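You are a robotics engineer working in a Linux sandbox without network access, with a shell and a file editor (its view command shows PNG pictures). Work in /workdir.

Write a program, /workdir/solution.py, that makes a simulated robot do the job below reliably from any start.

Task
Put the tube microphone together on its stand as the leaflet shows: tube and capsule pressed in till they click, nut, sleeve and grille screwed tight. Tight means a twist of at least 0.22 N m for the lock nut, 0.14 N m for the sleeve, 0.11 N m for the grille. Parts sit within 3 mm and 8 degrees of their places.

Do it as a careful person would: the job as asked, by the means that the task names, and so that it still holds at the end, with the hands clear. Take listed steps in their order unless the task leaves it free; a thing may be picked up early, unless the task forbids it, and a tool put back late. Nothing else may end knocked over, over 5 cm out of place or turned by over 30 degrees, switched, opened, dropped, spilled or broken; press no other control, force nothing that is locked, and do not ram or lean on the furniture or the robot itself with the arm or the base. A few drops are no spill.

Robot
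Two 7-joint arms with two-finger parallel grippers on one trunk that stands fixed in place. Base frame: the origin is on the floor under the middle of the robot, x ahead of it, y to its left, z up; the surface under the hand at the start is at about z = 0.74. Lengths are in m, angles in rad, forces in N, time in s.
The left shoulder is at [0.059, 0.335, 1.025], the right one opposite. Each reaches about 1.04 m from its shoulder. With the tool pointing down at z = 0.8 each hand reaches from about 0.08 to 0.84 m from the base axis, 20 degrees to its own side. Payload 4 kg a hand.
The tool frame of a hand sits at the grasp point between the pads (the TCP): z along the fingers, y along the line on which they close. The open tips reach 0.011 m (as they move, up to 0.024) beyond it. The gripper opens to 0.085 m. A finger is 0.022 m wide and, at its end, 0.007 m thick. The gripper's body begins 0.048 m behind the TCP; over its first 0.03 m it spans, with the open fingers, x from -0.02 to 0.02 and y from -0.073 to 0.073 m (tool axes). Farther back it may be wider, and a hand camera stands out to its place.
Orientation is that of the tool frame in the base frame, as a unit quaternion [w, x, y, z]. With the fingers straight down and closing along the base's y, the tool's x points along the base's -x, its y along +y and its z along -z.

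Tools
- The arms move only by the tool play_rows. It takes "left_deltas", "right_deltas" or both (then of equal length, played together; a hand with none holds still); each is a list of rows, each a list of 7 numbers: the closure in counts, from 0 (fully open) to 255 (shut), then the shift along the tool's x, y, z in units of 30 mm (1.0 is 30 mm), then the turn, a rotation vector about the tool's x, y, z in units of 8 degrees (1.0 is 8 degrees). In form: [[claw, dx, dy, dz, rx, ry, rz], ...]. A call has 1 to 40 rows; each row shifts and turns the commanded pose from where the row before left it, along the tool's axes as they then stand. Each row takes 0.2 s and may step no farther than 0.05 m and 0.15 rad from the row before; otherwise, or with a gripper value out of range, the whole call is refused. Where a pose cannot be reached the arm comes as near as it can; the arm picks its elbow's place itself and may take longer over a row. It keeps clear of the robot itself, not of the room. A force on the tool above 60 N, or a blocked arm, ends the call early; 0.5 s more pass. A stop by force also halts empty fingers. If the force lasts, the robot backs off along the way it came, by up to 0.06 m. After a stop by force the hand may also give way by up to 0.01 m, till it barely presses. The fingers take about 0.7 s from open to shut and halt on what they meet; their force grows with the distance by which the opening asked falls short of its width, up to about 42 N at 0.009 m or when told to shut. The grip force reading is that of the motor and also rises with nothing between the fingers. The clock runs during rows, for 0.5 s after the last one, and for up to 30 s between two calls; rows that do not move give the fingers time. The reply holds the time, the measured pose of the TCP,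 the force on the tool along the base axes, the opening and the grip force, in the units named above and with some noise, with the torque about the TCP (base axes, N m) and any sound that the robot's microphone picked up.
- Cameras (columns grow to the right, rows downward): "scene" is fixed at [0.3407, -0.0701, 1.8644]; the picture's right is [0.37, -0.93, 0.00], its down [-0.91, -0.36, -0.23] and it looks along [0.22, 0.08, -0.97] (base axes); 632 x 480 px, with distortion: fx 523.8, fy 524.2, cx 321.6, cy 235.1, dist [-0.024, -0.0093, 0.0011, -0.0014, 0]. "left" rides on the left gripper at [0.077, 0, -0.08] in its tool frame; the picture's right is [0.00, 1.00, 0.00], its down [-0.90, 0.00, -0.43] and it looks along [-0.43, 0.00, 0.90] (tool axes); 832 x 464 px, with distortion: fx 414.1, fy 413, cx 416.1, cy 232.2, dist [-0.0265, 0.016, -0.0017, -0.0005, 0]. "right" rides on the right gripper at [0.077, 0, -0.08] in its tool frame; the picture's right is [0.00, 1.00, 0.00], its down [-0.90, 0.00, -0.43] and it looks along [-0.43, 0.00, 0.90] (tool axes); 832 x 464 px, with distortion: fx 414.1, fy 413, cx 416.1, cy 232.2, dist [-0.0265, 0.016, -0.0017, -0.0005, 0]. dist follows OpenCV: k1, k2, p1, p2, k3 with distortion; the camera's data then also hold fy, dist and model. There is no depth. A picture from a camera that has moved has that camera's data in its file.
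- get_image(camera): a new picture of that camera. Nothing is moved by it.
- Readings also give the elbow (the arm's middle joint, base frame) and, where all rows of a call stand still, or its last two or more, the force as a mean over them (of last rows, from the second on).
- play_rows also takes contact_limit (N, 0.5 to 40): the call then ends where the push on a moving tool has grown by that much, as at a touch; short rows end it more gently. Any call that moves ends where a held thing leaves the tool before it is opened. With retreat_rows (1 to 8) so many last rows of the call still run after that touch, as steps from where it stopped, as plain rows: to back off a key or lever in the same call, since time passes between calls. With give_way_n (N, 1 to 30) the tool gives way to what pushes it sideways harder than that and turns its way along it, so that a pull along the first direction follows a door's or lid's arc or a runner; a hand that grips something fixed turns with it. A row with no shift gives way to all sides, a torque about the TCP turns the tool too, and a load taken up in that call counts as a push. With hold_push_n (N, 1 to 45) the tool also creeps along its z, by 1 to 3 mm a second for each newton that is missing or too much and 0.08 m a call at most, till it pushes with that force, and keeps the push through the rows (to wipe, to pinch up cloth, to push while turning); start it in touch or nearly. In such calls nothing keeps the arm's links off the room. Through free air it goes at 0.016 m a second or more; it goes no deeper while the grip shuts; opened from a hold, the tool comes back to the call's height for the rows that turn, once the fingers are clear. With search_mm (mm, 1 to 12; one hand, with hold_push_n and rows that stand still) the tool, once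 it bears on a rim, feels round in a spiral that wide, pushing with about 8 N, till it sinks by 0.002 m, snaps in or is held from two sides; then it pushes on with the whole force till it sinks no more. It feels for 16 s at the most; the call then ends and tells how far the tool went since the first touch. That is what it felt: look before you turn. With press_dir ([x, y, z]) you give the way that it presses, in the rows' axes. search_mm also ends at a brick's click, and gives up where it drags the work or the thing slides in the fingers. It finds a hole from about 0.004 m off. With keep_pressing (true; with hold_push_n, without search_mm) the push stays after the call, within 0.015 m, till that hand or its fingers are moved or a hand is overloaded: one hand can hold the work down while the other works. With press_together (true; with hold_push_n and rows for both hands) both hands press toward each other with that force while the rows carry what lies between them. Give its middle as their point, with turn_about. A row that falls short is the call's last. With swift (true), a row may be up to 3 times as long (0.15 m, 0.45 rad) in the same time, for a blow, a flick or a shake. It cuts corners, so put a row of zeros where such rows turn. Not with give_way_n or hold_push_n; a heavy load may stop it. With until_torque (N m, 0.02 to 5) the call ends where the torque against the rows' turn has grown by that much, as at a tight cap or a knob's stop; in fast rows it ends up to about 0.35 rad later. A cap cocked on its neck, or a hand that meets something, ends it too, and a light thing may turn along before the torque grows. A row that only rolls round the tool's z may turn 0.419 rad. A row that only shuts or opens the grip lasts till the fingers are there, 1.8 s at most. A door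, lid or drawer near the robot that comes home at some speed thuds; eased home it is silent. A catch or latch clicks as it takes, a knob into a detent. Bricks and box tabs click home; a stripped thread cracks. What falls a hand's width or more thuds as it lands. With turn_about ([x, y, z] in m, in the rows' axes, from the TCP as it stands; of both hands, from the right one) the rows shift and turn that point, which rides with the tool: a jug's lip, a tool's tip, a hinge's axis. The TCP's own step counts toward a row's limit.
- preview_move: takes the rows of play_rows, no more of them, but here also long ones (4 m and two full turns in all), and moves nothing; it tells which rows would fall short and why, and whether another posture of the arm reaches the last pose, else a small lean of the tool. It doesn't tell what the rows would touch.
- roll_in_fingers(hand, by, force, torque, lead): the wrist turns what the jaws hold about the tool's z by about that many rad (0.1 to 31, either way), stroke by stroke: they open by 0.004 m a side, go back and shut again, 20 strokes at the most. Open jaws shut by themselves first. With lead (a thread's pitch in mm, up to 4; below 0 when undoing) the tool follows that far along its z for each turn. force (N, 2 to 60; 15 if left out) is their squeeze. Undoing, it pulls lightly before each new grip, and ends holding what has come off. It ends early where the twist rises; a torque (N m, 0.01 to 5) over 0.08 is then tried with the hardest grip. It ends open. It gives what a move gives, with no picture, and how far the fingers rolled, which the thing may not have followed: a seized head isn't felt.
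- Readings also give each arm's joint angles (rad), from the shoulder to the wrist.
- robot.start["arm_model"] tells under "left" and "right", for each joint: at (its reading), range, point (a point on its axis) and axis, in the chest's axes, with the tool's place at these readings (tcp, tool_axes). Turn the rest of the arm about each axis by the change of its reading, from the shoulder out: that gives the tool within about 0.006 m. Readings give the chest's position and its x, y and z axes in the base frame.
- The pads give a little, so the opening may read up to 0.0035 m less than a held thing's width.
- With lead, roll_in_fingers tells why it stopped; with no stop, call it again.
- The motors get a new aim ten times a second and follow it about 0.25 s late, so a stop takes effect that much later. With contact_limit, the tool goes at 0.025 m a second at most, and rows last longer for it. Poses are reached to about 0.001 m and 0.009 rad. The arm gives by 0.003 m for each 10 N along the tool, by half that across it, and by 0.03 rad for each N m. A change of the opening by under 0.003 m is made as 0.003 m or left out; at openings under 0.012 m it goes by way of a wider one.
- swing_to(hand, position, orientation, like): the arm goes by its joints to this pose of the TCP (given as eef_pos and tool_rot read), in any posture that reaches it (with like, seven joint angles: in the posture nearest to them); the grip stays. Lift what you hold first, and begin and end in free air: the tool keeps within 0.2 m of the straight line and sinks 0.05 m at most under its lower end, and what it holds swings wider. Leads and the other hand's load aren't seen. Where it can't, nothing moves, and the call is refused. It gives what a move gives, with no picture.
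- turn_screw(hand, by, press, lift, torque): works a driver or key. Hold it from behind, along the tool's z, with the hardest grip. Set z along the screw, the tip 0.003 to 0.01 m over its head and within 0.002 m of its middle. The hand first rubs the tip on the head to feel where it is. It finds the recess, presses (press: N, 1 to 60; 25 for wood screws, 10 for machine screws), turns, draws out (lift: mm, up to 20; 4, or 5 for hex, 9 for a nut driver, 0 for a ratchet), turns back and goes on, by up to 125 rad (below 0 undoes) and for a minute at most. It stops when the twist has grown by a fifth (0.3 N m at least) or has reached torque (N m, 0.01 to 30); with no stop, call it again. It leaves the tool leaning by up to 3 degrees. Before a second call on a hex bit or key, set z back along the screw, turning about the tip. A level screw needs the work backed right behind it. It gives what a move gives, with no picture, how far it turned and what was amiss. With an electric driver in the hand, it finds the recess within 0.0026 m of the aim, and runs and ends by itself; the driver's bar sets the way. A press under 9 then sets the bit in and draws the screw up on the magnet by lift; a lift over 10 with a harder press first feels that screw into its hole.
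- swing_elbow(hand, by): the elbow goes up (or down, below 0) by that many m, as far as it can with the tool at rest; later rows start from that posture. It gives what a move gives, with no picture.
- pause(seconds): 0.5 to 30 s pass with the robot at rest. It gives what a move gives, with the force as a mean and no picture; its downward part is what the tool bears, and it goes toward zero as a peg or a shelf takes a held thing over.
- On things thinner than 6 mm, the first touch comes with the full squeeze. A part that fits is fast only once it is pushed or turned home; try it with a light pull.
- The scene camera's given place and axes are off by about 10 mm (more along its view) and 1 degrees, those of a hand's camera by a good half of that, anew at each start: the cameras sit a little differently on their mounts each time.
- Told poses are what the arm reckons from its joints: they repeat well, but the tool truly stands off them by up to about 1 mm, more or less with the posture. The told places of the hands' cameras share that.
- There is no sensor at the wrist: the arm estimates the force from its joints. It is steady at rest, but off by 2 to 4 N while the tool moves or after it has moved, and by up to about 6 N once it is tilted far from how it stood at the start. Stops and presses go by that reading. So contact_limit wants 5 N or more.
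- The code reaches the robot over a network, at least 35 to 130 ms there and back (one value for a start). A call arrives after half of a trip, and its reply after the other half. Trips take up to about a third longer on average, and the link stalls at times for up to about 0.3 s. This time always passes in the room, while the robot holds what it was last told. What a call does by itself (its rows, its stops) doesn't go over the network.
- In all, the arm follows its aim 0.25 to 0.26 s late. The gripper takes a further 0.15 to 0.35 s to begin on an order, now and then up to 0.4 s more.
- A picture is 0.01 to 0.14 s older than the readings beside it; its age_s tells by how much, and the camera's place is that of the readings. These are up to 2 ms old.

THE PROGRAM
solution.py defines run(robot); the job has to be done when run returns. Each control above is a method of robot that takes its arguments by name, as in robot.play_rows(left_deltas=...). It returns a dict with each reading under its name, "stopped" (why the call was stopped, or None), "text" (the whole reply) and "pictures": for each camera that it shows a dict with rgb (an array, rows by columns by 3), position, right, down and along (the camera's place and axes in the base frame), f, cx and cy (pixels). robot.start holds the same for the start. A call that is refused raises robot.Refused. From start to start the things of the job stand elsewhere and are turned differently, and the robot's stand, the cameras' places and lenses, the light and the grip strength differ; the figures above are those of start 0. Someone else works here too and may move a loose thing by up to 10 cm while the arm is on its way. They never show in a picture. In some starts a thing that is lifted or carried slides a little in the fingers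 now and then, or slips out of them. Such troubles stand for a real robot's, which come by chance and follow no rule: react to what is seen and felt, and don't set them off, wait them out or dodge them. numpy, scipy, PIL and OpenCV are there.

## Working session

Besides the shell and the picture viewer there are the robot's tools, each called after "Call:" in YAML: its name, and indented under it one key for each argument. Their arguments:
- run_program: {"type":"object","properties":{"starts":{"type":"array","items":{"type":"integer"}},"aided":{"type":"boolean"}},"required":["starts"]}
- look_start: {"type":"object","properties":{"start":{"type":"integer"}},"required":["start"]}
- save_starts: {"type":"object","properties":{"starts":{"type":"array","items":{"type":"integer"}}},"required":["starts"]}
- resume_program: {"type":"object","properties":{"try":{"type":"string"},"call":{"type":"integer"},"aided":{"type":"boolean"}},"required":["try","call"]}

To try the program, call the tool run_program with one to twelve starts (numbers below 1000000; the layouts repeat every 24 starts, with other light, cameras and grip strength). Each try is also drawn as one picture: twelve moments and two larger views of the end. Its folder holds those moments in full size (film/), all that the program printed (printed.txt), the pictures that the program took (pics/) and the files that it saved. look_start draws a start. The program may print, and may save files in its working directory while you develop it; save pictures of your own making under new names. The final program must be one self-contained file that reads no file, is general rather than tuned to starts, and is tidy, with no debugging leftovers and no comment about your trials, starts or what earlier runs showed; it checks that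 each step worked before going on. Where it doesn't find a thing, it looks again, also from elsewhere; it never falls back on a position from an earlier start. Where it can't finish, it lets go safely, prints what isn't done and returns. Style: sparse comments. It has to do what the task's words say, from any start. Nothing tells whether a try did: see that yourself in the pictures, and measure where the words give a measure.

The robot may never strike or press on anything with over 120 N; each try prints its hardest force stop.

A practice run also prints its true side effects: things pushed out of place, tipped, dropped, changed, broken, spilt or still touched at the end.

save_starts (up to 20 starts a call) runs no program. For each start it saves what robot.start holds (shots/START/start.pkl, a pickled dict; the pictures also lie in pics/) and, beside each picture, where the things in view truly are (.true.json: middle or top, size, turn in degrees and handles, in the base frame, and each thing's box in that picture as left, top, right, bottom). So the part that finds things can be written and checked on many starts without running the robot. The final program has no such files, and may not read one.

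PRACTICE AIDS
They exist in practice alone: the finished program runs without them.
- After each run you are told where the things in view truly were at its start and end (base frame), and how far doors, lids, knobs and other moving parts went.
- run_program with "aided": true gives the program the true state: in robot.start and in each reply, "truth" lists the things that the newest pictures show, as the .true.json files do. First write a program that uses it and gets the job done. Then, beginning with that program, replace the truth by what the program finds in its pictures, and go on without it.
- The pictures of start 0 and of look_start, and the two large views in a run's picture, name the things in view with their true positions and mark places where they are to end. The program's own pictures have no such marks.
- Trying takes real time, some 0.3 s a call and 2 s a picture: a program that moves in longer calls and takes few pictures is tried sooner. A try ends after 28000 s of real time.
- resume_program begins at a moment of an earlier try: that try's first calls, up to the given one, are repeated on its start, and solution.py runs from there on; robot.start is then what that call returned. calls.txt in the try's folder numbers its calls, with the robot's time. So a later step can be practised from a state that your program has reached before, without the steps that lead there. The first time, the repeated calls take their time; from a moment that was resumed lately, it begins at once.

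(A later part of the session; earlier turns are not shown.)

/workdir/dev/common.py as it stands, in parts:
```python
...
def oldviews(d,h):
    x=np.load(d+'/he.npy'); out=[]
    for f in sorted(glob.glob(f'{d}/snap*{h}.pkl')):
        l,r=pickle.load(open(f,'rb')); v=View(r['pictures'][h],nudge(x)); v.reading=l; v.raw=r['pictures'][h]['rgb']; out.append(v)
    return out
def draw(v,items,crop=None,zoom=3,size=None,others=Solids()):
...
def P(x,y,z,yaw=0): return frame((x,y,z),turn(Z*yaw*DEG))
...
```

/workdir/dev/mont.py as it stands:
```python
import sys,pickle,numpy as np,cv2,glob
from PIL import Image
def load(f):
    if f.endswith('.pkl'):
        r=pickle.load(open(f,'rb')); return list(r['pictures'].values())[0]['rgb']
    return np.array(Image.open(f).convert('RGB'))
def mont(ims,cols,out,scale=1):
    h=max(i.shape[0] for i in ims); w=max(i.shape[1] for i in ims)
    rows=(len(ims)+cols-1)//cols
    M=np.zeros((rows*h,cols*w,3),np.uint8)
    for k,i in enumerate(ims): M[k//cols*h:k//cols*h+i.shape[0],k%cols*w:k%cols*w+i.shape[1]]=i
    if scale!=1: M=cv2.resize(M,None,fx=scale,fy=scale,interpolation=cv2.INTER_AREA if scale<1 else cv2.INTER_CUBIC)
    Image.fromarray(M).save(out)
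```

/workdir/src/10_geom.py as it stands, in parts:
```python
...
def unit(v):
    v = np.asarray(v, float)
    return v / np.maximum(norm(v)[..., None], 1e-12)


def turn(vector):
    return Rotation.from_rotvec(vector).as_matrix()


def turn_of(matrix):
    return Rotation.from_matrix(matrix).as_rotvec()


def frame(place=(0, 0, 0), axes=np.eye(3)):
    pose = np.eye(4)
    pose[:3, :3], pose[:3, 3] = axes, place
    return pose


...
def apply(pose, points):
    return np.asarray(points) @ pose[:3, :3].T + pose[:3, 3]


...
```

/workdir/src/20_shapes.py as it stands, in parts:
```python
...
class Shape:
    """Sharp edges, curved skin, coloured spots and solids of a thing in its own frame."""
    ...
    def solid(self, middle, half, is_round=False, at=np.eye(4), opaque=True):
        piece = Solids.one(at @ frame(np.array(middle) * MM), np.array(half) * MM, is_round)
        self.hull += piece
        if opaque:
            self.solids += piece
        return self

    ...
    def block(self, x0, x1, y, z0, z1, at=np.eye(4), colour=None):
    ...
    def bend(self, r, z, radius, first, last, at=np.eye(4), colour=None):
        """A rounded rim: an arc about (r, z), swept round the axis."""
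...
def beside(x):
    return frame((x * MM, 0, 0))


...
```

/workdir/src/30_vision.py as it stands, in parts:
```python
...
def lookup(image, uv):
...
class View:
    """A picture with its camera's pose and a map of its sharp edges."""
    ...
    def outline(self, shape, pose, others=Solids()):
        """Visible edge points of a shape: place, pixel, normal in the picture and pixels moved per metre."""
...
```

View /workdir/pics/a.png

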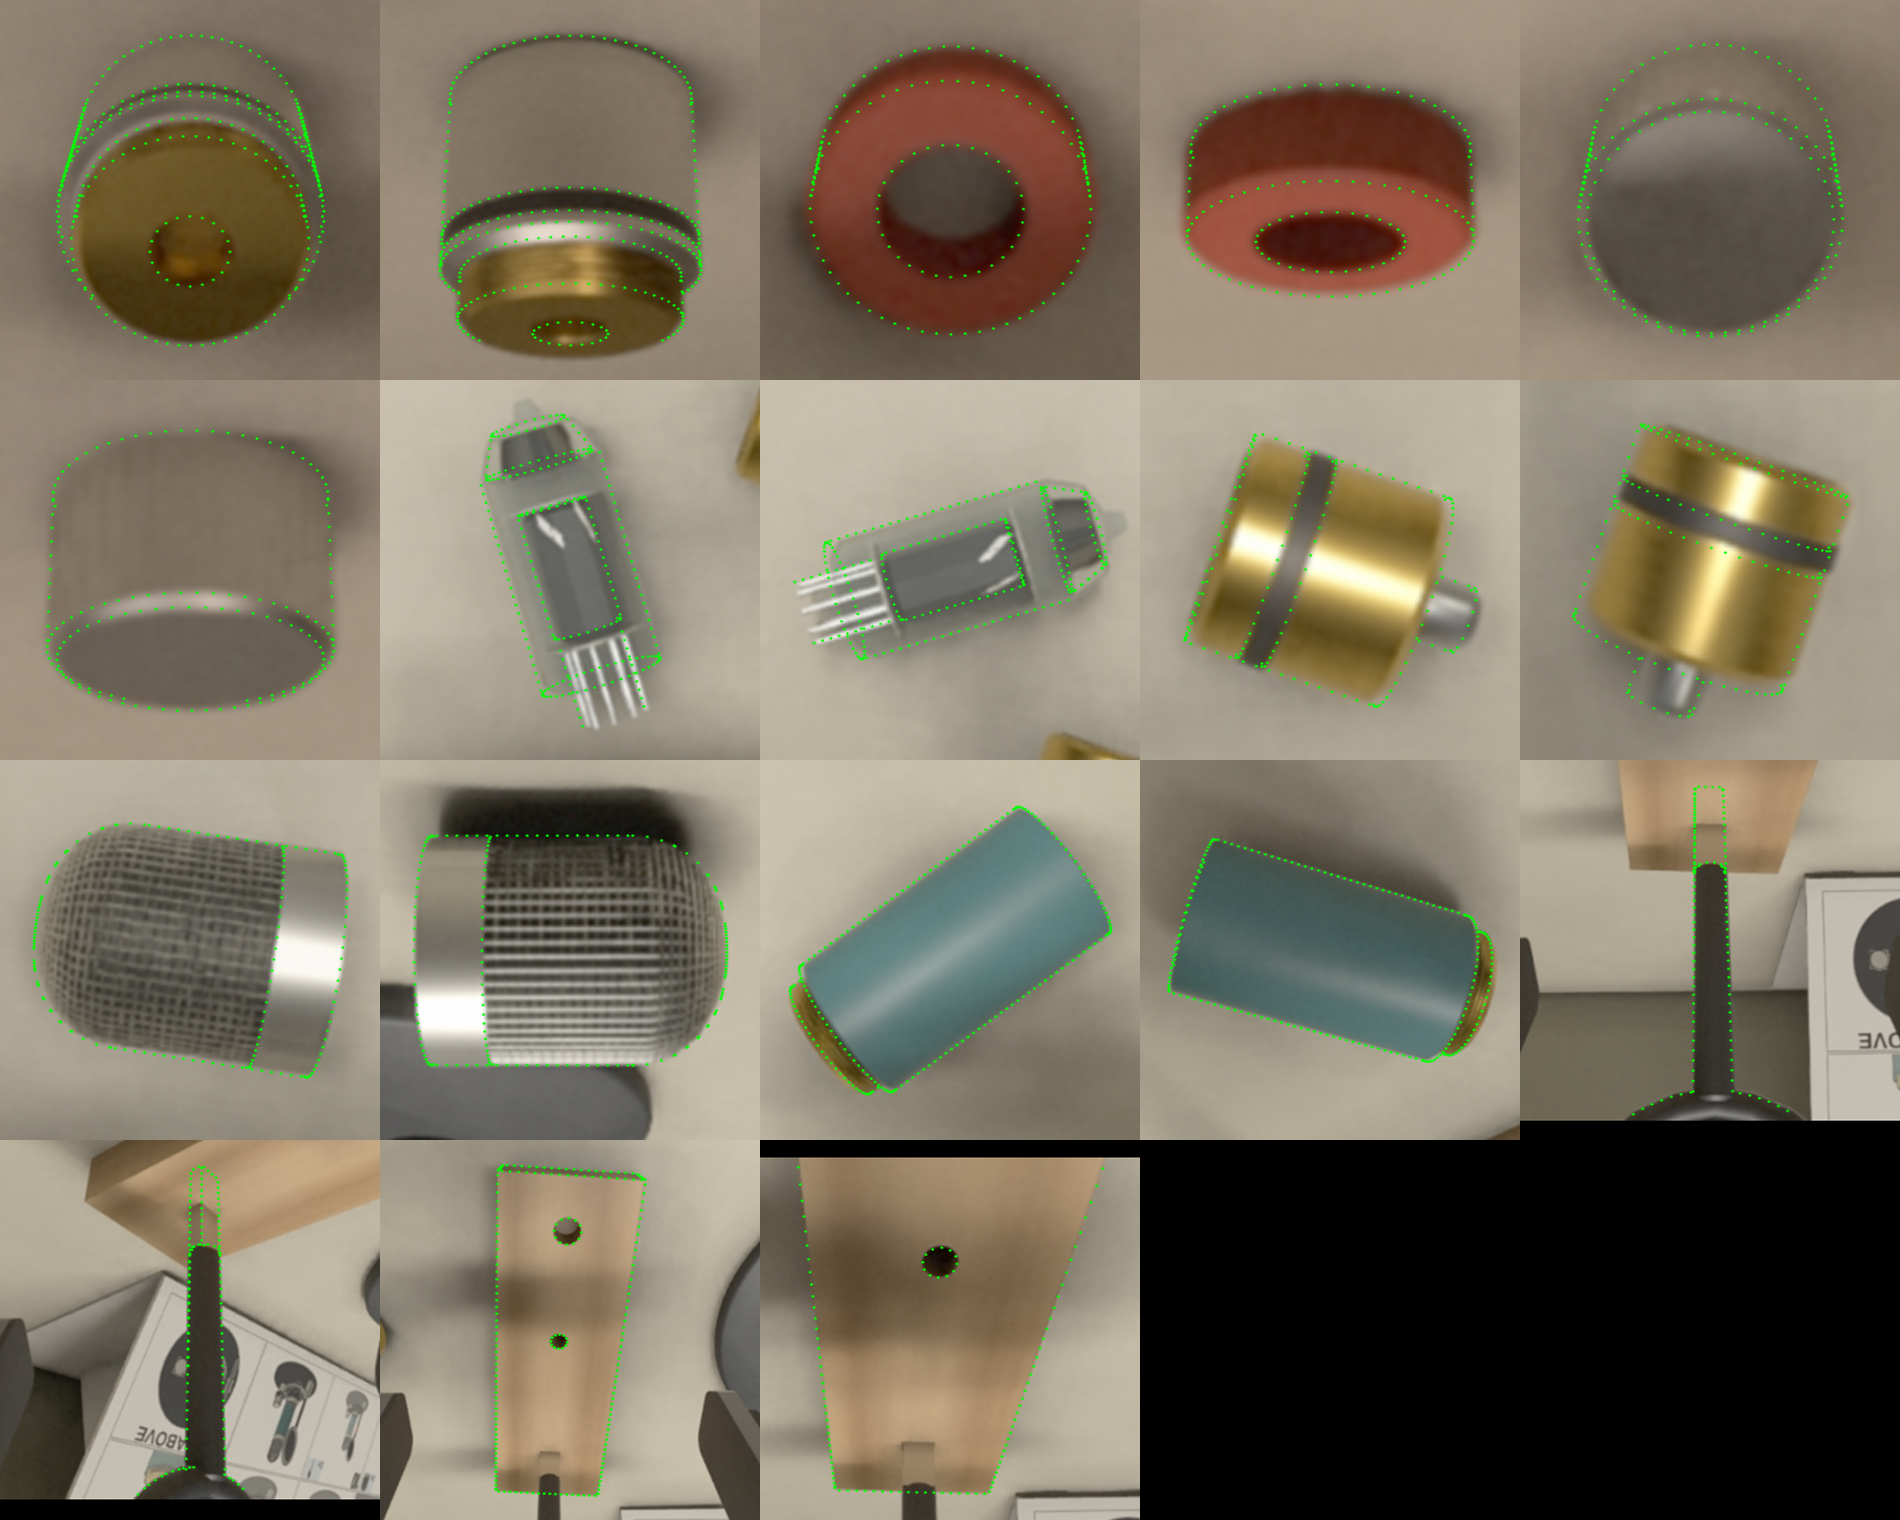

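```bash
cd /workdir; cat > dev/prof.py <<'E'
exec(open('/workdir/dev/common.py').read())
A=oldviews('runs/005_start18','left'); B=oldviews('runs/006_start0','right')
def support(sets,shape,cx,cz,cr):
    out=[]
    for views,pose in sets:
        for v in views:
            pts,uv,n,sl=v.outline(shape,pose)
            steps=np.arange(-7,7.1,.25); pr=lookup(v.rgb,uv[:,None]+steps[:,None]*n[:,None]).mean(2)
            q=apply(inv(pose),pts)/MM-[cx,0,0]; o=unit(q*[1,1,0]); nn=unit(q-o*cr-Z*cz); ang=np.degrees(np.arctan2(nn[:,2],(nn*o).sum(1)))
            px=np.einsum('nik,nk,ni->n',sl,n,nn@pose[:3,:3].T)*MM
            g=np.gradient(pr,axis=1)*np.sign(px)[:,None]; k=g.argmax(1); ok=g.max(1)>2
            out.append(np.c_[ang,steps[k]/px][ok])
    out=np.vstack(out)
    for a in range(-180,180,15):
        k=(out[:,0]>=a)&(out[:,0]<a+15)
        if k.sum()>10: print(a+7,k.sum(),np.percentile(out[k,1],[25,50,75]).round(2))
support([(A[:10],P(.4938,.1472,.7398,-179.68)),(B[4:7],P(.682,.0358,.74,-101.1))],Shape().bend(87,10,3,0,90,beside(12)).solid((12,0,5),(89,89,5),True),12,10,87)
print()
support([(A[10:16],P(.7057,.2793,.7398,-85.85))],Shape().bend(41,3,3,-180,180),0,3,41)
ims=[]
for f in sorted(glob.glob('runs/005_start18/fing*'))[::2]:
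    l,r=pickle.load(open(f,'rb')); v=View(r['pictures']['left'],A[0].mount)
    w=l['left_gripper_width']/MM; tip=11+57.15*(np.sqrt(1-((w/2-5)/57.15)**2)-0.755)
    CAM=frame((0.077,0,-0.08),turn(turn_of(np.array([[0,1,0],[-0.9021,0,-0.4316],[-0.4316,0,0.9021]]).T)))
    T=v.told@inv(CAM); s=Shape(1.5)
    for sg in (1,-1): s.block(-11,11,3.5,tip-37.5,tip,frame((0,sg*(w/2+3.5)*MM,0)))
    ims.append(draw(v,[(s,T)],crop=(150,290,532,174),zoom=3.5))
mont(ims,1,'pics/a.png')
E
python3 dev/prof.py
```

```text
7 523 [-0.58 -0.29 -0.  ]
22 461 [-1.13 -0.94 -0.67]
37 584 [-1.46 -1.31 -1.14]
52 187 [-1.67 -1.52 -0.89]
67 293 [-1.86 -1.66 -1.38]

-173 90 [-1.42 -0.17  0.45]
-158 113 [-1.85 -1.19  0.45]
-143 29 [0.   0.94 2.04]
-128 14 [-2.25 -1.5   1.5 ]
-113 11 [0.7  1.94 2.71]
-53 13 [1.68 2.01 2.26]
-38 45 [0.28 0.9  1.55]
-23 24 [-0.45 -0.05  0.82]
-8 61 [-0.65 -0.21  0.33]
7 142 [-0.76  0.16  0.93]
22 170 [-0.23  0.61  1.33]
37 81 [0.51 0.9  1.13]
52 23 [-1.1   0.35  0.71]
127 26 [-0.85 -0.68 -0.32]
142 30 [-1.08 -0.33  0.38]
157 43 [-1.43  0.    0.33]
172 124 [-1.31 -0.52  0.25]
```

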